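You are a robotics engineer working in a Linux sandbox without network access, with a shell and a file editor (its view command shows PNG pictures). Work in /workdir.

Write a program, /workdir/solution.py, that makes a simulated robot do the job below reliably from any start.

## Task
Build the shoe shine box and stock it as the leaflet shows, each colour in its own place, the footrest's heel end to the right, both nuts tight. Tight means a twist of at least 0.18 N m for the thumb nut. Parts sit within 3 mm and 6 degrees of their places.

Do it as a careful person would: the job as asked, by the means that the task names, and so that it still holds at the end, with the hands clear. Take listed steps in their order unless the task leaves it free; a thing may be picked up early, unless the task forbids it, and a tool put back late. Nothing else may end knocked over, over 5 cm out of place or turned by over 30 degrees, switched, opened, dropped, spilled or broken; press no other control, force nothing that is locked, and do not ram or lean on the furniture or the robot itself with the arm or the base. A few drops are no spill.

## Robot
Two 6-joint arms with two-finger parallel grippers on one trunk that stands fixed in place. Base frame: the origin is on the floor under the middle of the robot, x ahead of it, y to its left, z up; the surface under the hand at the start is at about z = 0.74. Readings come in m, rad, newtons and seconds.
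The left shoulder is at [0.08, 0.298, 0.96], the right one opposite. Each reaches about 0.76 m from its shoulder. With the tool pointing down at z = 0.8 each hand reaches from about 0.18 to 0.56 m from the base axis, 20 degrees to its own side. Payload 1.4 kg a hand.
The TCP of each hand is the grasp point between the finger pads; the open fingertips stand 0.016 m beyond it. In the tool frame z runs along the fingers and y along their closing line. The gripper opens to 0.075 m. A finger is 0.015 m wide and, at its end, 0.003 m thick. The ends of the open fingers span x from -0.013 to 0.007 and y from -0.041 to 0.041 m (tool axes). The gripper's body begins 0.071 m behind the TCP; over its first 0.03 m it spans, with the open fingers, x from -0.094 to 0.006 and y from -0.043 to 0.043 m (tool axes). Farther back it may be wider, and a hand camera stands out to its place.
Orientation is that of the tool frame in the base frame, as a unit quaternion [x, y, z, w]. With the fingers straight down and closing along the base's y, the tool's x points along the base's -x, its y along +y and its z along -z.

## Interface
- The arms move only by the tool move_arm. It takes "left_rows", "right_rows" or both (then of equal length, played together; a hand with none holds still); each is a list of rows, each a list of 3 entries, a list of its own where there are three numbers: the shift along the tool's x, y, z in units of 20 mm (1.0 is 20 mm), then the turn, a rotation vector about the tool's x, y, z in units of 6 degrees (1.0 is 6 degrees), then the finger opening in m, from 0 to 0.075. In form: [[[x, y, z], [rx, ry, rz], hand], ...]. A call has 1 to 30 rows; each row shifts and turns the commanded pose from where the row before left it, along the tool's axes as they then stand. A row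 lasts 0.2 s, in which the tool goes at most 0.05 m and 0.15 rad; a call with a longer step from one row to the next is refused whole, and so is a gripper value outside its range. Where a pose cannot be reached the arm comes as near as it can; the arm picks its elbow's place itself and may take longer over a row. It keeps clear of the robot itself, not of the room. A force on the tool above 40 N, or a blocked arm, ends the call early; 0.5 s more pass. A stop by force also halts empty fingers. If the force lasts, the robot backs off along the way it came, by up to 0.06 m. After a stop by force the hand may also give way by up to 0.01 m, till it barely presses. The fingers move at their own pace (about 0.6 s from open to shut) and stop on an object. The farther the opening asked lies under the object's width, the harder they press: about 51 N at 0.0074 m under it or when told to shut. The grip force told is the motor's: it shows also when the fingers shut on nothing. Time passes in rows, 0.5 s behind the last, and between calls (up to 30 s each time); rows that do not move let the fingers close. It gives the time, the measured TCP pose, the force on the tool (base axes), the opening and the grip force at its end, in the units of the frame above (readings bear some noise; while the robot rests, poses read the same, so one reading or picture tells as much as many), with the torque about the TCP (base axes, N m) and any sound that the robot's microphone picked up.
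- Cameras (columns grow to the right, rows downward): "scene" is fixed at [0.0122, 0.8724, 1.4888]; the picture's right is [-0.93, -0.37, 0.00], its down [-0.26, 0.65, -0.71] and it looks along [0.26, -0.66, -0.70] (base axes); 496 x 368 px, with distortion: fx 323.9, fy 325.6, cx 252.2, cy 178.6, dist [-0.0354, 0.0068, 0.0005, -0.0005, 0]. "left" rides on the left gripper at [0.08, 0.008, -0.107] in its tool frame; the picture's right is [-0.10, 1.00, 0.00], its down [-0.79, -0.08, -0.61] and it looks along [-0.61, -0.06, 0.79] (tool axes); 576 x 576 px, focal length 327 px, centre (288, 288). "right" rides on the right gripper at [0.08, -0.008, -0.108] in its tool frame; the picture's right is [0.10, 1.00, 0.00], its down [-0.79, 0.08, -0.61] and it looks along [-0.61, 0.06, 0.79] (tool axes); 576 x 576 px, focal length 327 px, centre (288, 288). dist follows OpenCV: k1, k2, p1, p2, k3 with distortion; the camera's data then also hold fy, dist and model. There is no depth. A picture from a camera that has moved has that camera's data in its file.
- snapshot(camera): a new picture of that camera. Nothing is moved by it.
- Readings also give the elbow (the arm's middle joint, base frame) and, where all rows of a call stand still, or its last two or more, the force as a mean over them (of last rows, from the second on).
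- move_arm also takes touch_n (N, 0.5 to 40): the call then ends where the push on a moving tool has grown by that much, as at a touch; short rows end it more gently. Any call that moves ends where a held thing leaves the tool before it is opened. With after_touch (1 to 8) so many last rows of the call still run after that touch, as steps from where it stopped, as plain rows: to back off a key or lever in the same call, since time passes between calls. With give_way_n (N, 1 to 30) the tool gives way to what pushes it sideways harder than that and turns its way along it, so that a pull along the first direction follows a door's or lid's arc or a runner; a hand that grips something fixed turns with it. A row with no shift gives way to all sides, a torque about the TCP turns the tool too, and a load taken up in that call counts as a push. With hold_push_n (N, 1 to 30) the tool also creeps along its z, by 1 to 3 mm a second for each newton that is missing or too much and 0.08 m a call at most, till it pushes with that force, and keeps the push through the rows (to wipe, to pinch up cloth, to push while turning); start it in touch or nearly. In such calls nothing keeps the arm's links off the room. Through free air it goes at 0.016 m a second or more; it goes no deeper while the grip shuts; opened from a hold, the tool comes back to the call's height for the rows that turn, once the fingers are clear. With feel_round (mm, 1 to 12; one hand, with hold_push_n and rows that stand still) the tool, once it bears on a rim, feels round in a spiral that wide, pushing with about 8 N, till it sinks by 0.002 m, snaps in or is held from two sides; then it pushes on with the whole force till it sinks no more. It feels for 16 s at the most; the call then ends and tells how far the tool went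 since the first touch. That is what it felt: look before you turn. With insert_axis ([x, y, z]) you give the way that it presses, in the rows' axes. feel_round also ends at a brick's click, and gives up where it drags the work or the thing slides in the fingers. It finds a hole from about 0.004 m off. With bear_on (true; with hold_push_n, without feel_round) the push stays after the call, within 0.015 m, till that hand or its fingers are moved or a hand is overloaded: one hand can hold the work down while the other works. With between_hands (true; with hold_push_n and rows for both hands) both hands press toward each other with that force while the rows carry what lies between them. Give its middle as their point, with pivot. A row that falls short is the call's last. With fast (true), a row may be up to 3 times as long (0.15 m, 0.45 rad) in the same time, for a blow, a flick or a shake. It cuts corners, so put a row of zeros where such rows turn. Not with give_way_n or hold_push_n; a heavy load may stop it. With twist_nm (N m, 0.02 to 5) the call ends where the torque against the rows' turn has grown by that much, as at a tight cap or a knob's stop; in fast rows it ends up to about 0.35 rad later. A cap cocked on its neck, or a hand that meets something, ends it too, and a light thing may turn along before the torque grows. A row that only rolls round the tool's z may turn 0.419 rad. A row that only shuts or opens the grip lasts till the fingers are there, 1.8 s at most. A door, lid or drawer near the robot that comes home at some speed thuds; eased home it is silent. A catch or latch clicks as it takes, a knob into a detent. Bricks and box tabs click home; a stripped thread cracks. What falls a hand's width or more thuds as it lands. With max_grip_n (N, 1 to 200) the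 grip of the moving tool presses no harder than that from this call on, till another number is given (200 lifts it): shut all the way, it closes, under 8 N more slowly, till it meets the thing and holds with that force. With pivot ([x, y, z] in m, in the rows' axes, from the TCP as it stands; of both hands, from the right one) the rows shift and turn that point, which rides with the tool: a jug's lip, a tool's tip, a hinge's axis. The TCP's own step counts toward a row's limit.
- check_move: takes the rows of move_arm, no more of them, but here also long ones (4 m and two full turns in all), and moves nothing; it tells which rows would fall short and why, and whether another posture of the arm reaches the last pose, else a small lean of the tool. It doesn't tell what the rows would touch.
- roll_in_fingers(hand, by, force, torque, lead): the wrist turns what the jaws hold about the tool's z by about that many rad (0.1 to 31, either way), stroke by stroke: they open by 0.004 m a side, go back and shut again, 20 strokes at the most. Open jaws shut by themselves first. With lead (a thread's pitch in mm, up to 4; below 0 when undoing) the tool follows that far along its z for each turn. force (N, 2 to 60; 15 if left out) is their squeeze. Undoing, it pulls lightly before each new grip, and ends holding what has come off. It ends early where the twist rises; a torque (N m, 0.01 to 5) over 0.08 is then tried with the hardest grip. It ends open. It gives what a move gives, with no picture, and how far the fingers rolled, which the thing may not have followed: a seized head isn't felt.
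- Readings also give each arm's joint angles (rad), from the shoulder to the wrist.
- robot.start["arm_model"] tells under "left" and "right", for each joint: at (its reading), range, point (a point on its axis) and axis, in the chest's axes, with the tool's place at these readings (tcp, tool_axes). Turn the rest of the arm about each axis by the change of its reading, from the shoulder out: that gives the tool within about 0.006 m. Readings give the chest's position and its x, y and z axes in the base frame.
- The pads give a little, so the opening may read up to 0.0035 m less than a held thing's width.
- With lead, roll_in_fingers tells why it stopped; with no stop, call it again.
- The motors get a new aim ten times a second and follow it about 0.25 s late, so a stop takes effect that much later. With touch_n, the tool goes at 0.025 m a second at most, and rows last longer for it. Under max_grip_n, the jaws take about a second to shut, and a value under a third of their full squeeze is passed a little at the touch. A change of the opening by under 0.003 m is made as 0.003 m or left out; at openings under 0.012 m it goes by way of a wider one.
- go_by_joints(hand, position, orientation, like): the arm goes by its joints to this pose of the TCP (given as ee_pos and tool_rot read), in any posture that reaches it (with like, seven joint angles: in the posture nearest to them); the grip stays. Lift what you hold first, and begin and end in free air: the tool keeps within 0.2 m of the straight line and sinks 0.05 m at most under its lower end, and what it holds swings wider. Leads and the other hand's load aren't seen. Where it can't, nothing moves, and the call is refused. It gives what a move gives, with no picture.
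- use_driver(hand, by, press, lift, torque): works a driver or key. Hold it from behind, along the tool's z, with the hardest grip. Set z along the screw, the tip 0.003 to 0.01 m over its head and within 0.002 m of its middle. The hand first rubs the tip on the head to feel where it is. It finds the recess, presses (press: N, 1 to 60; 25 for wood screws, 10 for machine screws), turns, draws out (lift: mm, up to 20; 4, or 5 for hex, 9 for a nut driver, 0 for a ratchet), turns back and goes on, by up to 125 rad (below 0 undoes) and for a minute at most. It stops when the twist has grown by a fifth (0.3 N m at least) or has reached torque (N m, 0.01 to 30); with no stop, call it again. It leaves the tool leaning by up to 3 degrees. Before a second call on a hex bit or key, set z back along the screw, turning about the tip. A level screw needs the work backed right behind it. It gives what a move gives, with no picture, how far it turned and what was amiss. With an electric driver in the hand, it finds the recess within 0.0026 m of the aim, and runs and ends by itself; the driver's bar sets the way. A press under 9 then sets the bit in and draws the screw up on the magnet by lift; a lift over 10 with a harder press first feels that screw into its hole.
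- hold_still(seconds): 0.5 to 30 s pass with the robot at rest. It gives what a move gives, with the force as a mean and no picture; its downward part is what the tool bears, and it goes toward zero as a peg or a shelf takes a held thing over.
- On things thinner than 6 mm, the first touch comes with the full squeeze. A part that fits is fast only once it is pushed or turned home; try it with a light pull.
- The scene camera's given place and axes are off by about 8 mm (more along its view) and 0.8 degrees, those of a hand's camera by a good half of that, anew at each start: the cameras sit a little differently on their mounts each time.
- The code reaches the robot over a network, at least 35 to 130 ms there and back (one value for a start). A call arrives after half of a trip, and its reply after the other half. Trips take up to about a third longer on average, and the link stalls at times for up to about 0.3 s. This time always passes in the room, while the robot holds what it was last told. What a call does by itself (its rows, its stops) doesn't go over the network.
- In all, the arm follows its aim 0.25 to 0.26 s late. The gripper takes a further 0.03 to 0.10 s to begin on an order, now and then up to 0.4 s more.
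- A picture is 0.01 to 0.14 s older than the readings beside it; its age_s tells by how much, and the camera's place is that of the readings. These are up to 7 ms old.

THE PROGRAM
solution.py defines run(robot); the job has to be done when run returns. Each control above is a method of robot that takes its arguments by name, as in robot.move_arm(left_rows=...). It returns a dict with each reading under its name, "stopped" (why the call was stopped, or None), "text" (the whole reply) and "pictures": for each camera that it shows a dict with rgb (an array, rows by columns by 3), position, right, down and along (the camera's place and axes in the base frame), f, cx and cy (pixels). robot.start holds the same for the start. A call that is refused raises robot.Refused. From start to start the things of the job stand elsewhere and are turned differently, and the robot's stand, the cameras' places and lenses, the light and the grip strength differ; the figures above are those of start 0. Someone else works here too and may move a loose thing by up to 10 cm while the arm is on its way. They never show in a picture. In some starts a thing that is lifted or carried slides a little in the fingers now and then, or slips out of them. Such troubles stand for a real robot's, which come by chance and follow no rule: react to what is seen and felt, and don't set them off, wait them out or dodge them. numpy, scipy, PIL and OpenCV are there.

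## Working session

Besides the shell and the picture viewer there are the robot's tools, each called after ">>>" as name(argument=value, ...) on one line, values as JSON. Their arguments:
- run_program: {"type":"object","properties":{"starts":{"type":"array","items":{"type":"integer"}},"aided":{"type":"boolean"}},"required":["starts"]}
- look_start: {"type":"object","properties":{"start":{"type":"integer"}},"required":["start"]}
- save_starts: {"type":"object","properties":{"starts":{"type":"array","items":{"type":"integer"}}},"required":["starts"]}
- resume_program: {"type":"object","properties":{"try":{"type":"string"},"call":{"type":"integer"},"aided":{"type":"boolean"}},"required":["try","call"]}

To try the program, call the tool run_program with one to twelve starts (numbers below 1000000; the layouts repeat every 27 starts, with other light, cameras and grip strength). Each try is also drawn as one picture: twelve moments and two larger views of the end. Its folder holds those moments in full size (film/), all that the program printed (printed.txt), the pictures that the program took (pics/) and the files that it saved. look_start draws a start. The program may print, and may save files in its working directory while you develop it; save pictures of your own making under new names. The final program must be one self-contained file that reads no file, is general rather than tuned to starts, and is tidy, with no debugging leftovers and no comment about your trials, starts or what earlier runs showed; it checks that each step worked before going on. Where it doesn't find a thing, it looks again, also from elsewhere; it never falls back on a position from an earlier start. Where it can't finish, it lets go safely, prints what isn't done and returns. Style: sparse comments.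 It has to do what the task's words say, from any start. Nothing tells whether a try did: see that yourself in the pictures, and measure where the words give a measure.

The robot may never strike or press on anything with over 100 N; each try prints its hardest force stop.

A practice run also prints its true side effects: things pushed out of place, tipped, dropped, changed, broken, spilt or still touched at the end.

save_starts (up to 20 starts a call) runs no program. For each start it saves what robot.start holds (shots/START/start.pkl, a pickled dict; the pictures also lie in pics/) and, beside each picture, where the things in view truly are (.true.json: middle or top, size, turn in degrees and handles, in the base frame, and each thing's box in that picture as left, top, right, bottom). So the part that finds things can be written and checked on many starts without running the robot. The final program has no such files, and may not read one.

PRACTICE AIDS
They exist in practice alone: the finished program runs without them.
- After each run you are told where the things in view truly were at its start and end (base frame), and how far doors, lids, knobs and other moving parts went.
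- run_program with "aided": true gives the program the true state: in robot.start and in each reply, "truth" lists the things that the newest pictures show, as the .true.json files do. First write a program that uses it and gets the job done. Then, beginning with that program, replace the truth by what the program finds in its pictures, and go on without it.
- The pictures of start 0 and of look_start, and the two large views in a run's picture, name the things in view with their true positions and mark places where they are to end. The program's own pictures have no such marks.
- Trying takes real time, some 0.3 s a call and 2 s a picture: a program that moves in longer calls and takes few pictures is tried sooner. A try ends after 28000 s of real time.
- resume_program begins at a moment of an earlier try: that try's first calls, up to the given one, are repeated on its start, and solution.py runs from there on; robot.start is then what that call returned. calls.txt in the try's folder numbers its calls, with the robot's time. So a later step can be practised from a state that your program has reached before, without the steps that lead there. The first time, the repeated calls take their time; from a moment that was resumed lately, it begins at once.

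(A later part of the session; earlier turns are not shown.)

```bash
cd /workdir && cat src/i_job.py src/z_run.py dev/head.py dev/full.py mk.sh
```

```text
# ---------------------------------------------------------------- the job

# The leaflet's steps as (part, x, y, z, yaw, height of the rim that it passes), in the box's frame; in mm and degrees.
STEPS = ([('long divider', 0, 30, 9, 0, 40)] + [('short divider', x, 30, 9, 90, 40) for x in (44.5, -44.5)]
         + [(f'{colour} brush', x, -0.25, 9, 0, 40) for colour, x in (('black', -89.05), ('brown', 0), ('natural', 89.05))]
         + [(name, x, 60.25, 9, 0, 40) for name, x in (('blue carton', -89.05), ('flask', 0), ('green carton', 89.05))]
         + [(f'{colour} jar', x, -63.1, 22, 0, 40) for colour, x in (('black', -75.1), ('brown', -25), ('oxblood', 25), ('neutral', 75.1))]
         + [('black dauber', -119.15, -63.1, 12, 0, 40), ('natural dauber', 119.15, -63.1, 12, 0, 40)]
         + [('upright', x, 0, 11, 0, 40) for x in (153.2, -153.2)] + [('footrest', 0, 0, 122, 0, 148.8)]
         + [('nut', x, 0, 141, 0, 148.8) for x in (-153.3, 153.3)])
STOCKED = 15
BOARD, PITCH, NUT_GAP = 0.134, 0.001, 0.038


def landings(part, depth):
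    """How a part may come to rest over its seat: in it, or if it is a divider, with either end left on the rim."""
    lean = depth / 2 / part.shape.hi[0]
    return np.array([np.eye(4)] + [frame(depth / 2 * EZ, turn(EY * lean * k)) for k in (1, -1) if part.kind in DIVIDERS])


class Job(Handler):
    def error(self, part, goal):
        """Where the part is, as a nudge from its goal; both are in the box's frame."""
        pose = inv(self.box.pose) @ part.pose
        d = offset(pose, goal)
        if part.folds == ROUND:
            d[3:] = cross(EZ, pose[:3, 2]) if pose[2, 2] > 0 else EX
        return d

    def sits(self, part, seat, play=0.0023):
        across, tilt = (play, 4) if part.kind in LOOSE else (0.005, 5)
        up = 0.01 if part.kind == 'nut' else 0.0026 if part.kind in DIVIDERS else 0.005
        errors = [np.abs(self.error(part, goal)) for goal in seat @ part.twins[:2]]
        return any(norm(d[:2]) < across and d[2] < up and d[3:].max() < tilt * DEG for d in errors)

    def wriggle(self, arm, tool):
        """Circle wider and wider round the pose, bearing lightly on the rim."""
        ring = [shifted(tool, (0.0015 + 0.00016 * a) * turn(EZ * a)[:, 0]) for a in np.linspace(0, 8 * math.pi, 49)]
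        self.slide(arm, *ring, tool, pace=0.0044, learn=False)

    def feel_in(self, arm):
        arm.anchor()
        rows = [[[0, 0, 0], [0, 0, 0], arm.opening]] * 3
        self.call('move_arm', **{arm.name + '_rows': rows}, hold_push_n=5, feel_round=3, insert_axis=(-arm.pose[2, :3]).tolist())
        arm.anchor()

    def mates(self, part, goal):
        """The fitted parts on which this one is to sit; they have some play."""
        kinds = {'footrest': ['upright'], 'nut': ['footrest', 'upright']}.get(part.kind, [])
        mates = [p for kind in kinds for p in self.parts if p.kind == kind and p.seat is not None and p.seat[0, 3] * goal[0, 3] >= 0]
        for mate in mates:
            self.put(mate, self.box.pose @ mate.seat, spread(0.2, 0.3, 0.55, 0.6) if mate.kind == 'upright' else spread(1.3, 0.3, 0.2, 0.5), self.box)
        return mates

    def alight(self, part, goal, height, tolerance, beyond):
        """Inch the wrist till the part is in line, then lower it past the height by the shoulder alone."""
        arm, scale = part.holder, np.array([1, 1, 0 if part.folds == ROUND else 0.7 * part.shape.hi[:2].max()])
        lift, low, before = 0.005, 0.0015, np.zeros(3)
        for left in range(10, -1, -1):
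            d, J = self.error(part, goal), np.kron(np.eye(2), self.box.pose[:3, :3].T) @ arm.rates(part.pose[:3, 3])
            above, fall = d[2] - height, J[:, 1] / J[2, 1]
            miss, A = (d - fall * above)[[0, 1, 5]] * scale, (J - np.outer(fall, J[2]))[[0, 1, 5], 3:] * scale[:, None]
            step = -np.linalg.solve(A.T @ A + 1e-4 * np.eye(3), A.T @ miss)
            step *= np.abs(step) * np.linalg.norm(A, axis=0) > tolerance * (1.5 - 0.07 * left)
            log('  inch', miss * 1e3, above * 1e3, step * 1e3)
            stuck = norm(before) > 0.0015 and norm(miss - before) < 0.3 * norm(before)
            low, before = min(above + 0.002, 0.006) if stuck else low, np.zeros(3)
            if left and (norm(miss) > (0.005 if left == 10 else 0.009) or not low < above < low + 0.0085):
                lift = np.clip(lift + 0.5 * (low + 0.0035 - above), 0.003, 0.014)
                self.slide(arm, self.box.pose @ raised(goal, height + lift) @ inv(part.local), learn=False)
            elif left and step.any():
                before = miss
                self.go(arm, [arm.angles + np.r_[0, 0, 0, np.clip(step, -0.015, 0.015)]], 0.02, learn=False)
            else:
                break
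        self.go(arm, [arm.angles - np.eye(6)[1] * max(above + beyond, 0) / J[2, 1]], 0.004, learn=False)

    def put_in(self, part, seat, depth):
        """Lower the held part by depth into its seat in the box, and let go."""
        arm, loose, goal = part.holder, part.kind in LOOSE, seat

        def error():
            return self.error(part, goal)

        def on_rim():
            return depth - 0.003 < error()[2] < depth + 0.005

        def tool(height):
            return self.box.pose @ raised(goal, height) @ inv(part.local)

        def hover():
            return self.lifted(arm, arm.solve(tool(depth + 0.005))[0], 0.024)

        self.travel(arm, hover())
        for attempt in range(5):
            mates = self.mates(part, seat)
            if self.observe(arm, mates) is False:
                self.seek_box()
                raise Trouble('the box had moved')
            if arm.solve(np.array([tool(0), tool(depth)]))[1].min() < 0.01:
                raise Trouble(f'the {part.name} cannot be put in as it is held')
            self.slide(arm, tool(depth + 0.005))
            self.observe(arm, mates)
            if attempt or part.kind in DIVIDERS:
                log('own', error() * 1e3)
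                self.look_across(part, mates)
            if part.kind == 'nut':
                goal = frame(apply(mates[-1].local, STUD) - depth * EZ, seat[:3, :3])
            log('low', error() * 1e3, *[apply(m.local, STUD) * 1e3 for m in mates if m.kind == 'upright'])
            self.alight(part, goal, depth, 0.0012 if loose else 0.00035, 0.007)
            log('tried', error() * 1e3, arm.force)
            if not loose and (on_rim() or part.kind in DIVIDERS + ('footrest',)):
                self.wriggle(arm, tool(depth - 0.007))
                log('wriggled', error() * 1e3, arm.force)
            if on_rim() and part.kind in ('jar', 'dauber', 'upright', 'footrest'):
                self.feel_in(arm)
                log('felt', error() * 1e3, arm.force)
            if loose and error()[2] < depth - 0.003:
                self.slide(arm, tool(0.005), pace=0.008, learn=False)
                self.observe(arm)
                if error()[2] < 0.01:
                    self.alight(part, goal, 0, 0.0007, 0.003)
            for sink in (0.004, 0.025):
                if 0.002 + 0.1 * sink < error()[2] < depth - 0.003:
                    self.slide(arm, tool(-sink), pace=0.008, learn=False)
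                    log('down', error() * 1e3, arm.force)
            arm.anchor()
            self.loosen(self.box, spread(0.4, 0, 0, 0.15))
            self.loosen_in_hand(part, 1 if part.kind in DIVIDERS else 0.4)
            self.observe(arm, mates, strained=True)
            log('seen', error() * 1e3)
            if error()[2] < (0.004 if loose else max(0.004, 0.4 * depth)) and norm(error()[:2]) < 0.004:
                return self.release(part, self.box, self.box.pose @ goal @ landings(part, depth))
            if part.kind == 'nut' and abs(error()[2] - depth) < 0.004:
                self.touch(part, mates[-1], STUD)
                log('touched', error() * 1e3)
            self.slide(arm, raised(arm.pose, max(0.008, depth + 0.005 - error()[2])), arm.tool_at(hover()), pace=0.012, learn=False)
        raise Trouble(f'the {part.name} does not go in')

    def take(self, part, end, stops, direct):
        """Plan the next leg, with smaller margins if need be, and have the part in hand for it; None if it had to be pushed first."""
        for self.daring in (False, True):
            push = self.plan_push(part)
            leg = push or self.plan(part, end, stops, direct)
            self.daring = False
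            if push:
                log('PUSH', part.name, push[0].name, push[1][0, :3, 3] * 1e3, push[0].solve(push[1][0])[0] / DEG, offset(push[2][-1], push[2][0]) * 1e3)
                return self.push(part, *push)
            if leg.arm:
                log('PLAN', part.name, leg.merit, leg.arm.name, leg.grasp[:3, 3] * 1e3, leg.width * 1e3, math.acos(-leg.grasp[2, 2]) / DEG, leg.skew, leg.spot is not None and leg.spot[:3, 3] * 1e3, leg.taker is not None)
                if not part.holder:
                    self.pick(part, leg)
                return leg
            log('PLAN none')
        if not part.holder:
            self.lose(part)
        raise Trouble(f'the {part.name} cannot be reached')

    def set_aside(self, part):
        """Bring the part one leg nearer to a roomy spot; tells whether it is there."""
        if part.local is None:
            self.seek(part)
        spots = self.roomy_spots(part)
        leg = self.take(part, spots[0], spots, False)
        if not leg:
            return False
        if leg.taker:
            return self.hand_over(part, leg)
        self.put_down(part, leg.spot @ leg.twin)
        return part.local is not None

    def advance(self, part, seat, depth, direct):
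        """Bring the part one leg nearer to its seat; tells whether it is there."""
        if part.local is None:
            self.seek(part)
        if not part.holder:
            if self.sits(part, seat):
                self.put(part, part.pose, part.doubt(0.7, 0.7, 0.7, 0.7), self.box)
                part.seat = seat
                return True
            if norm(offset(self.box.pose, self.berth) * (1, 1, 0, 0, 0, 0.2)) > 0.03:
                return self.persist('moving the box', lambda _: self.move_box())
            if blocker := self.blocker(part, self.box.pose @ seat):
                return self.persist(f'setting the {blocker.name} aside', lambda _: self.set_aside(blocker))
        x, stops = seat[0, 3], []
        if part.kind == 'upright' and x > 0 and part.parent is not self.box:
            stops = [flat(-x, 0, seat[2, 3])]
        if part.kind == 'nut' and part.pose[2, 3] < TABLE + 0.1:
            stops = [flat(u, 0, BOARD + 0.0078) for u in (0, -0.05)]
        leg = self.take(part, self.box.pose @ seat, [self.box.pose @ stop for stop in stops], direct or not part.holder)
        if not leg:
            return False
        if leg.taker:
            self.hand_over(part, leg)
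        elif leg.spot is None:
            self.put_in(part, seat @ leg.twin, depth)
            log('RESULT', part.name, part.local is not None and self.error(part, seat @ leg.twin) * 1e3)
        elif part.kind == 'upright' and leg.spot[2, 3] > TRAY + 0.003:
            self.put_in(part, stops[0] @ leg.twin, depth)
        else:
            self.put_down(part, leg.spot @ leg.twin)

    def persist(self, what, action, most=16):
        """Repeat an action till it tells that it is done, getting over troubles on the way."""
        troubles = 0
        for _ in range(most):
            try:
                if action(troubles):
                    return
            except (Trouble, ValueError, self.robot.Refused):
                log('TROUBLE', what, excuse())
                troubles += 1
                self.regain()
        raise Lost(f'{what} failed again and again')

    def open_steps(self, count=len(STEPS)):
        steps = [(name, flat(x * MM, y * MM, z * MM, yaw * DEG), (rim - z) * MM) for name, x, y, z, yaw, rim in STEPS[:count]]
        return [step for step in steps if not any(np.array_equal(p.seat, step[1]) and (p.kind != 'nut' or p.tight) for p in self.parts)]

    def install(self, name, seat, depth):
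        end = apply(self.box.pose, seat[:3, 3])
        part = min((p for p in self.parts if p.name == name and p.seat is None), key=lambda p: 9 if p.local is None else norm(p.pose[:3, 3] - end))
        self.persist(f'fitting the {name}', lambda troubles: self.advance(part, seat, depth, troubles % 3 < 2) and (name != 'nut' or self.tighten(part)))
        save(f's{CALLS[0]}', self)

    def stroke(self, nut):
        """The arm that turns the nut farthest in one go, and the poses of its tool on the way."""
        best, middle = (0, None, None), np.r_[nut.pose[:2, 3], TABLE + BOARD + 0.012]
        bodies = self.solids(nut)
        for arm, lean in itertools.product(self.arms, range(7)):
            base = frame(middle, turn(unit(cross(middle - arm.stand[:3, 3], EZ)) * lean * DEG))
            tools = np.array([base @ tool_down(0, 0, PAD, -yaw) for yaw in range(0, 720, 10)])
            angles, room = arm.solve(tools)
            fine = (np.minimum(room, arm.solve(raised(tools, 0.009))[1]) > 0.025) & (np.diff(angles[:, 5], prepend=-9) > 0)
            fine &= self.clearance(arm, angles, bodies, 0.026) > 0.0005
            free = self.clearance(arm, angles, bodies, NUT_GAP) > 0.001
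            for k in np.flatnonzero(fine[:36] & free[:36]):
                n = np.cumprod(fine[k:k + 19]).sum()
                best = max(best, (n + 3 * free[k + n - 1] + room[k:k + n].min() - 0.3 * lean ** 2, arm, tools[k:k + n]), key=lambda b: b[0])
        if best[0] < 5:
            raise Trouble('the nut cannot be reached')
        return best[1:]

    def nut_height(self, arm, nut):
        """Look at the nut on its stud; tells how far it is above the footrest."""
        view, mates = self.picture(arm), self.mates(nut, nut.seat)
        if self.track(view, self.box, 0.45, spread(2, 0, 0, 1)) is False:
            self.seek_box()
            raise Trouble('the box had moved')
        self.track(view, mates[0])
        hole = mates[0].pose @ flat(nut.seat[0, 3], 0, 0.012)
        self.put(nut, raised(hole, 0.003), spread(0.7, 4, 0.6, 0), self.box)
        if self.track(view, nut, 0.45) is False:
            self.lose(nut)
            raise Trouble('the nut is not on its stud')
        log('nut at', offset(nut.pose, hole) * 1e3)
        return nut.pose[2, 3] - hole[2, 3]

    def snug(self, arm, nut):
        """Turn on in small steps with a firm grip; tells whether the nut got tight."""
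        arm.grip(0, max_grip_n=200)
        axis, start, lead, twists = frame(nut.pose[:3, 3]), arm.pose, arm.q + arm.trim(arm.q) - arm.angles, [0]
        for k in range(1, 14):
            angles, room = arm.solve(axis @ flat(0, 0, 0, -0.045 * k) @ inv(axis) @ start)
            if room < 0.01 or arm.send([angles + lead] * 3):
                break
            twists.append(arm.twist)
            log('snug', offset(arm.pose, start) * 1e3, (arm.aim - arm.q) * 1e3, arm.twist * 1e3, arm.force)
            if twists[-1] > 0.37 and sum(twists[-2:]) > 0.68:
                return True
        return False

    def tighten(self, nut):
        arm, tools = self.stroke(nut)
        log('stroke', arm.name, len(tools), math.acos(-tools[0][2, 2]) / DEG)
        self.park(self.other(arm))
        before = nut.pose[:3, 3]
        self.travel(arm, self.lifted(arm, arm.solve(tools[0])[0], 0.035), NUT_GAP)
        height = self.nut_height(arm, nut)
        tools = frame((nut.pose[:3, 3] - before) * (1, 1, 0)) @ tools
        self.slide(arm, raised(tools[0], 0.018), tools[0], pace=0.012)
        for k in range(500 // len(tools)):
            arm.grip(0, max_grip_n=20)
            if abs(arm.gap - 0.026) > 0.004:
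                raise Trouble('the nut was missed')
            stopped = arm.glide(arm.line(*raised(tools[1:], -0.003)), 0.044, learn=False, twist_nm=0.15)
            reached = min(range(len(tools)), key=lambda i: abs(offset(arm.pose, tools[i])[5]))
            height -= PITCH * reached / 36
            log('turned', k, reached, height * 1e3, arm.gap * 1e3, offset(arm.pose, tools[reached]) * 1e3, arm.twist * 1e3)
            if stopped and height > 0.003 and self.nut_height(arm, nut) > 0.004:
                # It binds above the footrest: ease it back rather than force the thread.
                arm.glide(arm.line(*tools[reached::-1]), 0.03, learn=False)
            elif stopped and self.snug(arm, nut):
                arm.anchor()
                arm.grip(NUT_GAP)
                self.rise(arm, 0.035)
                log('TIGHT')
                nut.tight = self.nut_height(arm, nut) < 0.004
                return nut.tight
            elif stopped:
                arm.anchor()
            arm.grip(NUT_GAP)
            reached = min(range(len(tools)), key=lambda i: abs(offset(arm.pose, tools[i])[5]))
            self.slide(arm, *raised(tools[reached:0:-1], 0.009), tools[0], pace=0.044)
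        raise Trouble('the nut does not get tight')

    def inspect(self):
        """Look the stock over, and mark what no longer sits in its place."""
        views, seated = [], [p for p in self.parts if p.seat is not None and p.kind in STOCK]
        for arm in self.arms:
            self.overlook(arm, patch(self.box.pose, *sorted((0.03 * arm.side, -0.14 * arm.side)), -0.08, 0.08, 0.04), views, 2, 0.22)
        if not self.track(views[-1], self.box, 0.45):
            return self.seek_box()
        for part in seated:
            self.loosen(part, part.doubt(1.5, 0.5, 0.5, 2))
        self.revisit(views, [self.box] + seated)
        for part in seated:
            match = Match(self.best_views(part, part.pose, views, 3), part.shape, part.pose, part.doubt(0.5, 0.5, 0.5, 0.5), self.screens(part))
            log('INSPECT', part.name, f'{match.quality:.2f} n {match.count:.0f}', min((self.error(part, part.seat @ t) for t in part.twins), key=norm) * 1e3)
            if match.quality < 0.35 and match.count > 30:
                self.lose(part)
            elif not self.sits(part, part.seat, 0.0026):
                part.seat = None
        return True

    def complete(self, count):
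        """Do what is open of the first steps; tells whether a look afterwards finds them all done."""
        while steps := self.open_steps(count):
            self.install(*steps[0])
        return self.inspect() and not self.open_steps(count)

    def work(self):
        self.persist('looking round', lambda _: self.survey())
        self.persist('moving the box', lambda _: self.move_box())
        save('box', self)
        self.persist('stocking the box', lambda _: self.complete(STOCKED), 5)
        self.persist('fitting the footrest', lambda _: self.complete(len(STEPS)), 5)

    def let_go(self, arm):
        """Lower what the hand holds till it touches something, and open the fingers."""
        path, gap = arm.line(raised(arm.pose, TABLE - arm.pose[2, 3])), arm.gap
        free = np.cumprod(self.clearance(arm, path, self.obstacles(arm)) > 0).sum()
        arm.glide(path[:free + 1], 0.012)
        arm.grip(gap + PICK_GAP)
        self.lose(arm.held)
        arm.glide(arm.line(arm.tool_at(self.lifted(arm, arm.angles, 0.06))), 0.015)

    def wind_up(self):
        """Put down what is still held, and take both hands clear."""
        for part in [arm.held for arm in self.arms if arm.held]:
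            with suppress(Lost):
                self.persist('putting down', lambda _: not part.holder or self.set_aside(part), 4)
        for arm in self.arms:
            if arm.held:
                self.let_go(arm)
            with suppress(Lost):
                self.persist('drawing back', lambda _: self.park(arm) or True, 4)


def run(robot):
    job = Job(robot)
    try:
        job.work()
    except Lost as reason:
        print(f'Stopped: {reason}.')
    job.wind_up()
    left = [name for name, _, _ in job.open_steps()]
    print('Not done: ' + ', '.join(left) + '.' if left else 'The box is built and stocked, and both nuts are tight.')


import pickle, time, os, sys, json
np.set_printoptions(precision=1, suppress=True, linewidth=200)
LOG = open('log.txt', 'w'); T0 = time.time(); CALLS = [0, 0.0]
def log(*a):
    print(f'[{CALLS[0]}]', *[(f'{x:.1f}' if isinstance(x, float) else (np.round(x, 1) if isinstance(x, np.ndarray) else x)) for x in a], file=LOG, flush=True)
class Spy:
    def __init__(s, robot): s.r = robot; s.start = robot.start; s.Refused = robot.Refused; s.truth = robot.start.get('truth'); s.last = None
    def __getattr__(s, name):
        f = getattr(s.r, name)
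        def g(**k):
            CALLS[0] += 1
            out = f(**k)
            if out.get('truth'): s.truth = out['truth']
            if name != 'snapshot':
                s.last = out
                extra = [l for l in out['text'].split('\n') if l and not re.match(r'(clock|left_|right_|chest|truth|\w+ joints allow)', l)]
                if extra: log('  said', name, ' | '.join(extra)[:330])
            return out
        return g
class Pk(pickle.Pickler):
    def persistent_id(s, o):
        if isinstance(o, Spy): return 'robot'
        if isinstance(o, type) and globals().get(o.__name__) is o and o.__module__ == Spy.__module__: return o.__name__
def save(name, obj):
    with open(name + '.pk', 'wb') as f: Pk(f).dump((CALLS[0], obj))
    log('saved', name, f'{time.time() - T0:.0f}s cpu {time.process_time():.0f}s')
def restore(path, robot):
    u = pickle.Unpickler(open(path, 'rb'))
    class U(pickle.Unpickler):
        def persistent_load(s, k): return robot if k == 'robot' else globals()[k]
    CALLS[0], obj = U(open(path, 'rb')).load()
    return obj
def _lean(s):
    return {k: v for k, v in s.__dict__.items() if k not in ('light', 'edge_distance', 'cells', 'open_air')}
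def _fat(s, d):
    s.__dict__.update(d); s.light = cv2.GaussianBlur(LINEAR[s.rgb], (0, 0), 0.7)
View.__getstate__, View.__setstate__ = _lean, _fat
import re, traceback
def excuse():
    e = sys.exc_info()[1]
    return str(e) if isinstance(e, Trouble) else traceback.format_exc()
STATES = open('states.pk', 'wb')
_picture = World.picture
def _pictured(s, arm, *a, **k):
    v = _picture(s, arm, *a, **k)
    all_ = s.arms + s.things
    pickle.dump((CALLS[0], arm.name, [(x.q, x.slack, x.errors.copy(), x.gap, x.opening) for x in s.arms],
                 [(t.name, t.colour, t.local, None if t.parent is None else all_.index(t.parent), getattr(t, 'seat', None)) for t in s.things], s.belief.P), STATES); STATES.flush()
    return v
World.picture = _pictured
import threading
def watchdog(seconds):
    t = threading.Timer(seconds, lambda: (log('WATCHDOG'), os._exit(1))); t.daemon = True; t.start()
_run = run
def run(robot):
    watchdog(9000)
    _run(Spy(robot)); print(CALLS[0], 'calls', f'{time.time() - T0:.0f}s')
#!/bin/sh
cd /workdir; cat src/[a-z]_*.py dev/head.py "$@" > solution.py; python3 -m py_compile solution.py && wc -l solution.py
```

```bash
cd /workdir && cat src/c_arm.py && cat dev/off.py dev/mock.py dev/plans.py dev/ed.py dev/modes.py tmp/drop.py
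```

```text
# ---------------------------------------------------------------- arm geometry

UPPER, FORE, WRIST, NOSE, CRANK = 0.264, (0.245, 0.06), 0.074, 0.1663, 0.044
LIMIT = np.array([[-1.7, -1.536, -1.22, -1.536, -1.536, -2.059], [1.7, 2.059, 1.483, 1.536, 1.536, 2.059]])
FLANGE = np.array([[0, 0, 1], [0, 1, 0], [-1, 0, 0.0]])
DOWN = np.diag([-1.0, 1.0, -1.0])


def about(axis, angles):
    i, j = (axis + 1) % 3, (axis + 2) % 3
    R = np.zeros(np.shape(angles) + (3, 3))
    R[..., axis, axis] = 1
    R[..., i, i] = R[..., j, j] = np.cos(angles)
    R[..., j, i] = np.sin(angles)
    R[..., i, j] = -R[..., j, i]
    return R


def chain(q):
    """Tool poses, joint points and joint axes for joint angles (..., 6), from the foot of the arm."""
    R1 = about(2, q[..., 0])
    R2, R3, R4 = (R1 @ about(1, q[..., 1:k].sum(-1)) for k in (2, 3, 4))
    R5 = R4 @ about(2, q[..., 4])
    R6 = R5 @ about(0, q[..., 5])
    shoulder = 0.02 * R1[..., 0]
    elbow = shoulder + UPPER * R2[..., 2]
    wrist = elbow + FORE[0] * R3[..., 0] + FORE[1] * R3[..., 2]
    knuckle = wrist + WRIST * R4[..., 0]
    T = np.zeros(q.shape[:-1] + (4, 4))
    T[..., :3, :3], T[..., :3, 3], T[..., 3, 3] = R6 @ FLANGE, knuckle + NOSE * R6[..., 0] - CRANK * R6[..., 2], 1
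    points = np.stack([0 * shoulder, shoulder, elbow, wrist, knuckle, knuckle], -2)
    axes = np.stack([R1[..., 2], R1[..., 1], R1[..., 1], R1[..., 1], R4[..., 2], R5[..., 0]], -2)
    return T, points, axes


def solve_chain(T, limits=LIMIT):
    """Joint angles for tool poses (..., 4, 4), and the room left to the nearest limit (below zero: none)."""
    R, a = T[..., :3, :3], T[..., :3, 2]
    k = T[..., :3, 3] - NOSE * a - CRANK * R[..., 0]
    q1 = np.arctan2(k[..., 1], k[..., 0])
    c, s = np.cos(q1), np.sin(q1)
    q5 = np.arcsin(np.clip(c * a[..., 1] - s * a[..., 0], -1, 1))
    dip = wrap(np.arctan2(-a[..., 2], c * a[..., 0] + s * a[..., 1]) - 1) + 1
    x, z = np.hypot(k[..., 0], k[..., 1]) - 0.02 - WRIST * np.cos(dip), k[..., 2] + WRIST * np.sin(dip)
    fore = math.hypot(*FORE)
    bend = (x * x + z * z - UPPER ** 2 - fore ** 2) / (2 * UPPER * fore)
    wanted = np.arccos(np.clip(bend, -1, 1))
    angle = np.maximum(wanted, limits[0][2] + math.atan2(*FORE))
    q2 = np.arctan2(x, z) - np.arctan2(fore * np.sin(angle), UPPER + fore * np.cos(angle))
    q3 = angle - math.atan2(*FORE)
    rest = np.swapaxes(about(2, q1) @ about(1, dip) @ about(2, q5), -1, -2) @ R
    q = np.stack([q1, q2, q3, dip - q2 - q3, q5, np.arctan2(rest[..., 2, 1], rest[..., 1, 1])], -1)
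    room = np.minimum(q - limits[0], limits[1] - q).min(-1)
    return q, np.minimum(room, np.where(bend < 1, wanted - 0.2, 0.8 - bend))


def gravity(T, points, axes):
    """Rough torques that the arm's own weight puts on its joints."""
    hand = T[..., :3, 3] - 0.1 * T[..., :3, 2] - CRANK * T[..., :3, 0]
    mid = (points[..., 1:3, :] + points[..., 2:4, :]) / 2
    torque = np.zeros(points.shape[:-1])
    for at, mass, last in ((mid[..., 0, :], 1.3, 2), (mid[..., 1, :], 1.0, 3), (points[..., 4, :], 0.7, 4), (hand, 0.8, 6)):
        lever = at[..., None, :] - points[..., :last, :]
        torque[..., :last] += 9.81 * mass * cross(axes[..., :last, :], lever)[..., 2] * -1
    return torque


def moved_to(point, origin):
    """Turns a nudge about origin into the same nudge about point."""
    M = np.eye(6)
    M[:3, 3:] = -skew(point - origin)
    return M


class Linkage:
    """One arm's readings, and the errors that lie between them and where the hand truly is."""

    OFFSET, JITTER, SLACK, SAG, FOOT, MOUNT = (slice(a, b) for a, b in zip((0, 6, 12, 18, 24, 30), range(6, 37, 6)))
    USUAL = MM * np.array([0] * 12 + [-2.8, -0.8, -0.2, -0.5, -1.2, -1.3] + [0, 0.6, 0, 6, 14, 0]
                          + [0, 0, 0, 2, -14, 0] + [0] * 6)
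    SPREAD = MM * np.array([30] * 6 + [0.8, 0.7, 0.7, 0.9, 1.1, 1.3] + [1.5, 1, 1, 1, 1, 1] + [0, 1, 1.5, 5, 8, 0]
                           + [7, 7, 7, 7, 7, 0] + [5, 5, 5, 11, 11, 11])

    def __init__(self, name, start):
        self.name, self.side = name, 1 if name == 'left' else -1
        self.foot = frame(np.round(start['chest position'], 3) + (0.06, 0.3 * self.side, 0))
        self.errors, self.slack, self.q = self.USUAL.copy(), np.zeros(6), None
        self.read(start)
        self.mount = inv(self.foot @ chain(self.q)[0]) @ camera_of(start['pictures'][name])

    def read(self, reply):
        a, k = np.array(reply[self.name + '_joint angles']), self.side
        q = np.array([-k * a[0], a[1], a[3] - math.pi / 2, a[4], k * (a[5] - math.pi / 2), -k * a[6]])
        self.passed(self.sharpened(q, np.zeros(3), reply[self.name + '_ee_pos'], 0.7))
        self.gap, self.twist = reply[self.name + '_finger_gap'], reply[self.name + '_torque'][2]
        self.force, self.squeeze = np.array(reply[self.name + '_force']), reply[self.name + '_finger_force']  #D

    def passed(self, q):
        if self.q is not None:
            self.slack = np.clip(self.slack + (q - self.q) / np.maximum(-self.errors[self.SLACK], 1.5 * MM), -1, 1)
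        self.q = q

    def sharpened(self, q, point, position, trust):
        """Joint angles made finer by the position read for a point of the hand."""
        T, points, axes = chain(q)
        at = apply(T, point)
        J = cross(axes, at - points).T
        return q + J.T @ np.linalg.solve(J @ J.T + (0.15 / trust) ** 2 * np.eye(3), position - self.foot[:3, 3] - at)

    def bent(self, q, slack):
        e = self.errors
        return e[self.OFFSET] + e[self.JITTER] + e[self.SLACK] * slack + e[self.SAG] * gravity(*chain(q))

    @property
    def stand(self):
        return nudged(self.foot, self.errors[self.FOOT])

    @property
    def lens(self):
        return nudged(self.mount, self.errors[self.MOUNT])

    @property
    def angles(self):
        return self.q + self.bent(self.q, self.slack)

    @property
    def pose(self):
        return self.stand @ chain(self.angles)[0]

    def nudge(self, d):
        self.errors += d

    def rates(self, point):
        """How a thing riding on the hand at this point moves with the joints."""
        stand, (_, points, axes) = self.stand, chain(self.angles)
        axes = axes @ stand[:3, :3].T
        return np.vstack([cross(axes, point - apply(stand, points)).T, axes.T])

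    def sway(self, point, size, camera=False):
        """How it moves with the unknowns."""
        stand, T, J, torque = self.stand, self.pose, self.rates(point), gravity(*chain(self.angles))
        mount = moved_to(point, apply(T, self.lens[:3, 3])) @ np.kron(np.eye(2), T[:3, :3])
        A = np.zeros((6, size))
        A[:, self.span] = np.hstack([J, J, J * self.slack, J * torque, moved_to(point, stand[:3, 3]), mount * camera])
        return A


def camera_of(picture):
    U, _, Vt = np.linalg.svd(np.c_[picture['right'], picture['down'], picture['along']])
    return frame(picture['position'], U @ Vt)
import sys,pickle,glob,time,os
sys.path.insert(0,'/workdir')
for _f in sorted(glob.glob('/workdir/src/[a-y]_*.py')): exec(compile(open(_f).read(),_f,'exec'))
np.set_printoptions(precision=2,suppress=True,linewidth=200)
from mont import mont
def load(f): return pickle.load(open(f,'rb'))
def paint(view,bodies,scale=1,box=None,others=(),gamma=1):
    im=view.rgb[:,:,::-1]
    if gamma!=1: im=(255*(im/255.)**gamma).astype(np.uint8)
    im=cv2.resize(im,None,fx=scale,fy=scale,interpolation=cv2.INTER_CUBIC)
    for sh,T in bodies:
        o=Outline(view,sh,T,list(others)+[(s,P,.25*MM) for s,P in bodies if P is not T])
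        if o.count:
            for p in o.uv: cv2.circle(im,tuple(((p+.5)*scale*16-8).astype(int).tolist()),8 if scale<2 else 12,(0,255,0),-1,cv2.LINE_AA,4)
    if box: x0,y0,x1,y1=box;im=im[::-1,::-1][int(y0*scale):int(y1*scale),int(x0*scale):int(x1*scale)][::-1,::-1]
    return np.ascontiguousarray(im[::-1,::-1])
VERBOSE=True
def log(*a):
    if VERBOSE: print(*[(f'{x:.1f}' if isinstance(x,float) else (np.round(x,1) if isinstance(x,np.ndarray) else x)) for x in a])
class Fake:
    def __init__(s,start): s.start=start;s.next=None
    def snapshot(s,camera): return s.next
class _U(pickle.Unpickler):
    def persistent_load(s,k): return None if k=='robot' else globals()[k]
def _fat(s,d): s.__dict__.update(d);s.light=cv2.GaussianBlur(LINEAR[s.rgb],(0,0),.7)
View.__setstate__=_fat
Shape.bores=[]
def restore(path): return _U(open(path,'rb')).load()[1]
def last(n,name): return sorted(glob.glob(f'/workdir/runs/*_start{n}/{name}'))[-1]
import json
def pic(run,call):
    d=sorted(glob.glob('/workdir/runs/'+run+'*'))[0];fs=sorted((f for f in glob.glob(d+'/pics/*.png') if 'scene' not in f),key=lambda f:int(f.split('/')[-1].split('_')[0]))
    calls=[int(l.split()[0]) for l in open(d+'/calls.txt') if 'snapshot' in l]
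    f=fs[len(fs)-len(calls)+calls.index(call)]
    j=json.load(open(f[:-4]+'.json')); j['rgb']=cv2.imread(f)[:,:,::-1].copy(); j['name']=f.split('_')[-1][:-4]
    return j
def view_at(job,run,call):
    """Rebuilds the View of a snapshot call, setting the arm's joints from the camera's pose."""
    j=pic(run,call); arm=job.left if j['name']=='left' else job.right
    arm.q=solve_chain(inv(arm.foot)@camera_of(j)@inv(arm.mount))[0]
    job.robot=Fake(None); job.robot.next={'pictures':{arm.name:j}}
    return job.picture(arm)
def snaps(run):
    d=sorted(glob.glob('/workdir/runs/'+run+'*'))[0]
    return [int(l.split()[0]) for l in open(d+'/calls.txt') if 'snapshot' in l]
import traceback
def excuse():
    e=sys.exc_info()[1]
    return str(e) if isinstance(e,Trouble) else traceback.format_exc()
def at(run,call):
    """The job as it stood at a snapshot, with that view."""
    d=sorted(glob.glob('/workdir/runs/'+run+'*'))[0]; job=restore(d+'/box.pk'); f=open(d+'/states.pk','rb')
    while True:
        c,name,arms,things,P=pickle.load(f)
        if c>=call: break
    job.belief.P=P; all_=job.arms+job.things
    for a,r in zip(job.arms,arms): a.q,a.slack,a.errors,a.gap,a.opening=r; a.held=None; a.aim=a.q
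    for t,(n,col,loc,par,seat) in zip(job.things,things):
        t.name,t.colour,t.local,t.parent,t.seat=n,col,loc,None if par is None else all_[par],seat
        if par is not None and par<2: all_[par].held=t
        if isinstance(t,Part): g=Part(t.kind); t.usual,t.spare,t.shape,t.weight=g.usual,g.spare,g.shape,g.weight
    arm=job.left if name=='left' else job.right
    return job,View(arm,pic(run,c),[(s,T,-6*MM) for s,T in job.other(arm).bodies()])
exec(open('/workdir/dev/off.py').read())
CALLS=[0]
def save(*a): pass
class Bot:
    class Refused(Exception): pass
class Mock(Job):
    """Kinematics only: no contacts, and every fit succeeds."""
    n=0; clock=0; want=0.026; turns=0
    def call(s,control,**k):
        s.n+=1; s.clock+=.7
        for a in s.arms:
            if k.get('hand')==a.name: a.cmd=a.q
            rows=k.get(a.name+'_rows')
            if rows:
                assert len(rows)<=30; s.clock+=.2*len(rows)
                T=chain(a.cmd)[0]
                for sh,w,g in rows:
                    assert norm(sh)<=2.5 and norm(w)*6*DEG<=.15
                    T=T@frame(np.array(sh)*.02,turn(np.array(w)*6*DEG)); a.cmd=aim=solve_chain(T)[0]
                    aim=aim-(a.held.weight*droop(aim) if a.held else 0); a.passed(np.clip(a.q,aim-a.drag*.9,aim+a.drag*.9))
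                a.gap=g or s.want; a.twist=.4
        stop=None
        if 'twist_nm' in k:
            s.turns+=1; stop='torque' if s.turns%3==0 else None
        return {'stopped':stop,'text':''}
    def grasp(s,arm,part,grasp,width,skew=(0,0)): s.want=width; Job.grasp(s,arm,part,grasp,width,skew)
    def hand_over(s,part,leg): s.want=leg.taker.width; Job.hand_over(s,part,leg)
    def picture(s,arm,*a): s.n+=1; return View(arm,dict(rgb=np.zeros((576,576,3),np.uint8),f=327,cx=288,cy=288),[])
    def track(s,*a,**k): return True
    def refit(s,v,part,starts,S):
        if len(starts)<4: s.put(part,starts[0],S,part.parent)
    def nut_height(s,arm,nut): Job.nut_height(s,arm,nut); return .001
def fresh(job,cls=Mock):
    for p in job.parts+[job.box]:
        f=Part(p.kind); p.usual,p.spare,p.squeeze,p.shape=f.usual,f.spare,f.squeeze,f.shape; p.tight=False; p.weight=f.weight; p.last=getattr(p,'last',None)
    for a in job.arms: a.load,a.drag,a.bias=0,MM*np.array([5.3,13.5,8,6,6.7,6.6]),np.zeros(6)
    job.berth=job.box.pose; job.left.cmd=job.left.aim; job.right.cmd=job.right.aim; job.__class__=cls; job.robot=Bot
    return job
def only(*keys):
    global log
    def log(*a):
        if a[0] in keys: print(*[(f'{x:.1f}' if isinstance(x,float) else (np.round(x,1) if isinstance(x,np.ndarray) else x)) for x in a])
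if __name__=='__main__' and sys.argv[0].endswith('mock.py'):
    only('TROUBLE','stroke',*os.environ.get('K','').split())
    for run in sys.argv[1:]:
        job=fresh(restore(glob.glob(f'/workdir/runs/{run}*/box.pk')[0])); print(run); t=time.time()
        for step in job.open_steps(): job.install(*step)
        print(job.n,'calls',round(job.clock),'s',round(time.time()-t),'cpu')
        job.wind_up()
exec(open('/workdir/dev/mock.py').read())
out=[]
def log(*a):
    if a[0]=='PLAN':
        _,name,merit,arm,g,w,tilt,skew,spot,taker=a
        if merit<1.0 or max(map(abs,skew))>5 or taker: out.append(f'{name}:{merit:.1f}{arm[0]} x{g[0]:.0f} t{tilt:.0f} {skew if any(skew) else ""}{"*" if spot is not False else ""}')
        out.append(None)
    elif a[0] in('PUSH','PULL'): out.append(f'{a[0]} {a[1]} {np.round(a[-1][[0,1,5]])}')
    elif a[0] in('TROUBLE','PLAN none'): out.append(' '.join(a))
for run in sys.argv[1:]:
    job=fresh(restore(sorted(glob.glob(f'/workdir/runs/{run}/box.pk'))[0])); t=time.time(); out.clear()
    try:
        for step in job.open_steps()[slice(*eval(os.environ.get('S','0,99')))]: job.install(*step)
        job.wind_up()
    except Lost as e: out.append('LOST '+str(e))
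    print(run,out.count(None),'legs',job.n,'calls',round(time.time()-t),'cpu |','; '.join(list(dict.fromkeys(o for o in out if o))),flush=True)
def sub(path, old, new, n=1):
    path = '/workdir/src/' + path + '.py'; s = open(path).read()
    assert s.count(old) == n, (path, s.count(old), old)
    open(path, 'w').write(s.replace(old, new))
def cut(path, start, end, new):
    path = '/workdir/src/' + path + '.py'; s = open(path).read()
    assert s.count(start) == 1, (path, s.count(start), start)
    i = s.index(start); j = len(s) if end is None else s.index(end, i + 1)
    open(path, 'w').write(s[:i] + new + s[j:])
import pickle,sys
M={}
for s,v in eval(sys.argv[1]).items():
    st=pickle.load(open(f'/workdir/shots/{s}/start.pkl','rb')); M[round(st['left_ee_pos'][0]*500),round(st['right_ee_pos'][1]*500)]=v
open('/workdir/tmp/o.py','w').write(f'MODES = {M}\n'); print(M.keys())
_run = run
def run(robot):
    watchdog(2400)
    key = round(robot.start['left_ee_pos'][0] * 500), round(robot.start['right_ee_pos'][1] * 500)
    mode = min(MODES, key=lambda k: abs(k[0] - key[0]) + abs(k[1] - key[1]))
    drops, skip = MODES[mode] if abs(mode[0] - key[0]) + abs(mode[1] - key[1]) < 2 else ([], [])
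    print('drops', drops)
    global STEPS, STOCKED
    STEPS = [s for i, s in enumerate(STEPS) if i not in skip]; STOCKED -= sum(i < 15 for i in skip)
    pick, install = Job.pick, Job.install
    def dropping(self, part, leg):
        pick(self, part, leg)
        if drops and drops[0][0] == part.name and not hasattr(part, 'dropped'):
            part.dropped = True; arm = leg.arm; f = drops.pop(0)[1]
            if f:
                goal = self.lifted(arm, arm.solve(self.end @ leg.twin @ inv(part.local))[0], 0.06)
                path = between([arm.angles, *self.route(arm, goal, arm.gap)])
                self.go(arm, path[1:int(len(path) * f)], 0.034)
            log('DROP', part.name, part.pose[:3, 3] * 1e3)
            arm.grip(arm.gap + 0.006); arm.grip(0); arm.gap = min(arm.gap, 0.001)
            raise Trouble('dropped')
    def going(self, name, seat, depth):
        self.end = self.box.pose @ seat
        try: install(self, name, seat, depth)
        except Lost as e:
            log('FAIL', e); print('FAIL', e); save(f'fail{CALLS[0]}', self)
            if name in ('upright', 'footrest', 'nut', 'long divider'): raise
            self.wind_up(); global STOCKED
            STEPS.remove([s for s in STEPS if s[0] == name and abs(s[1] * MM - seat[0, 3]) < 1e-6][0]); STOCKED -= 1
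    Job.pick, Job.install = dropping, going
    _run(Spy(robot)); print(CALLS[0], 'calls', f'{time.time() - T0:.0f}s')
```

```bash
cd /workdir && grep -n "^class \|    def \|^def " src/d_vision.py && sed -n '/^class Match/,/^class Thing/p' src/d_vision.py && sed -n '/def patches/,/^$/p;/def likeness/,/^$/p' src/d_vision.py; ls tmp/*.py | head -80
```

```text
17:def bell(x, width):
22:def paint_density(paint):
33:def paint_table(paint):
39:def table_colour(views):
45:class View:
48:    def __init__(self, arm, picture, far_arm):
57:    def refresh(self):
61:    def robot(self, hand=True):
65:    def eye(self):
68:    def project(self, points):
73:    def rays(self, uv):
76:    def within(self, uv, margin=3):
79:    def sees(self, points, bodies, margin=3):
88:    def flow(self, points, origin):
95:    def normals(self, points, tangents):
100:    def edge_distance(self):
112:    def closeness(self, uv, normals, spread):
118:    def edges_near(self, uv, normals, reach):
136:    def cells(self):
140:    def likeness(self, *paints):
144:    def open_air(self):
152:    def evidence(self, thing, known):
168:    def on_plane(self, image, corner, cell, size):
174:    def patches(self, shape, pose, bodies):
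190:class Outline:
193:    def __init__(self, view, shape, pose, others):
205:    def metric(self):
208:    def score(self, nudges, spread, most=140):
214:    def equations(self, reach):
224:class Match:
227:    def __init__(self, views, shape, pose, S, others):
240:    def _outlines(self, d):
245:    def _guesses(self):
280:    def _settle(self, d):
293:class Thing:
298:    def __init__(self, name, shape, colour=None):
303:    def pose(self):
306:    def paint_of(self, paint):
310:    def paints(self):
313:    def nudge(self, d):
317:    def sway(self, point, size):
324:class Belief:
329:    def __init__(self, arms, things):
337:    def reset(self, span, covariance):
341:    def widen(self, span, covariance):
344:    def shake(self, arm, scale=1):
350:    def relative(self, view, thing):
355:    def absorb(self, A, H, g):
class Match:
    """The nudge, within the covariance S, that best lays a shape on its edges in some views."""

    def __init__(self, views, shape, pose, S, others):
        self.views, self.shape, self.start, self.S, self.others = views, shape, pose, S, others
        self.quality = self.count = self.surprise = 0.0
        self.nudge = np.zeros(6)
        best = None
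        for guess in self._guesses():
            trial = self._settle(guess)
            if trial and (best is None or trial[0] > best[0]):
                best = trial
        if best:
            _, self.quality, self.count, self.surprise, self.nudge, self.H, self.g = best
        self.pose = nudged(pose, self.nudge)

    def _outlines(self, d):
        pose = nudged(self.start, d)
        found = (Outline(v, self.shape, pose, self.others(v)) for v in self.views)
        return [o for o in found if o.count > 3]

    def _guesses(self):
        outlines = self._outlines(np.zeros(6))
        if not outlines:
            return []
        counts = np.array([o.count for o in outlines])
        counts /= counts.sum()
        metric = sum(o.metric() * c for o, c in zip(outlines, counts))
        values, vectors = np.linalg.eigh(self.S)
        root = vectors * np.sqrt(np.maximum(values, 0))
        gains, axes = np.linalg.eigh(root.T @ metric @ root)
        root, gains = root @ axes, np.sqrt(np.maximum(gains, 1e-9))
        if gains[-1] < 0.6:
            return [np.zeros(6)]
        rng = np.random.default_rng(0)
        radius = gains[-1]
        u = rng.normal(size=(int(np.clip(250 * radius, 300, 2500)), 6)) * np.minimum(1.4, 0.4 + 2.5 * gains / radius)
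        while True:
            radius *= 0.45
            d = u @ root.T
            merit = sum(o.score(d, max(0.9, 0.55 * radius)) * c for o, c in zip(outlines, counts)) - 0.003 * (u * u).sum(1)
            u = u[np.argsort(-merit)]
            kept = []
            for row in u[:400]:
                if len(kept) < 24 and (not kept or (((row - kept) * gains) ** 2).sum(1).min() > max(0.7, 0.5 * radius) ** 2):
                    kept.append(row)
            if radius < 0.6:
                break
            u = np.repeat(kept, 40, 0)
            u += rng.normal(size=u.shape) * np.minimum(0.6, 0.7 * radius / gains) * (np.arange(len(u)) % 40 > 0)[:, None]
        chosen = kept[:1]
        for row in kept:
            if len(chosen) < 3 and (((row - chosen) * gains) ** 2).sum(1).min() > 2.0 ** 2:
                chosen.append(row)
        return np.array(chosen) @ root.T

    def _settle(self, d):
        for reach in (3.5, 2.5, 2, 2):
            outlines = self._outlines(d)
            if not outlines:
                return None
            H, g, met = (sum(x) for x in zip(*(o.equations(reach) for o in outlines)))
            g = g + H @ d
            u = np.linalg.solve(np.eye(6) + H @ self.S, g)
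            d = self.S @ u
        count, surprise = sum(o.count for o in outlines), float(u @ d)
        return met / (count + 5) - 0.003 * surprise, met / count, count, surprise, d, H, g


class Thing:
    def likeness(self, *paints):
        return np.max([paint_table(p) for p in paints], axis=0)[self.cells]

    def patches(self, shape, pose, bodies):
        """For each paint of a shape, the pixels that should show it."""
        uv = self.project(apply(pose, np.vstack(shape.hulls)))
        lo, hi = np.clip([uv.min(0), uv.max(0)], 4, self.size - 5).astype(int)
        step = int(math.sqrt(np.prod(hi - lo) / 500)) + 1
        uv = np.mgrid[lo[0]:hi[0]:step, lo[1]:hi[1]:step].reshape(2, -1).T
        if not len(uv):
            return []
        back, rays = inv(pose), self.rays(uv.astype(float))
        depths = shape.entry(apply(back, self.eye), apply(back, self.eye + rays), 0.7 * MM)
        hit = np.isfinite(depths.min(0))
        hit[hit] = self.sees(self.eye + rays[hit] * depths.min(0)[hit, None], bodies)
        paints = np.array([p or '' for p in shape.paints])[depths.argmin(0)]
        return [(p, tuple(uv[hit & (paints == p)].T[::-1])) for p in set(paints[hit]) if p]

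tmp/drop.py
tmp/e.py
tmp/o.py
tmp/pinch.py
tmp/q.py
tmp/q2.py
tmp/q3.py
tmp/s.py
tmp/s2.py
tmp/sol_018.py
tmp/sum.py
tmp/t.py
tmp/t1.py
tmp/t2.py
tmp/t3.py
tmp/t4.py
tmp/t5.py
tmp/t6.py
```

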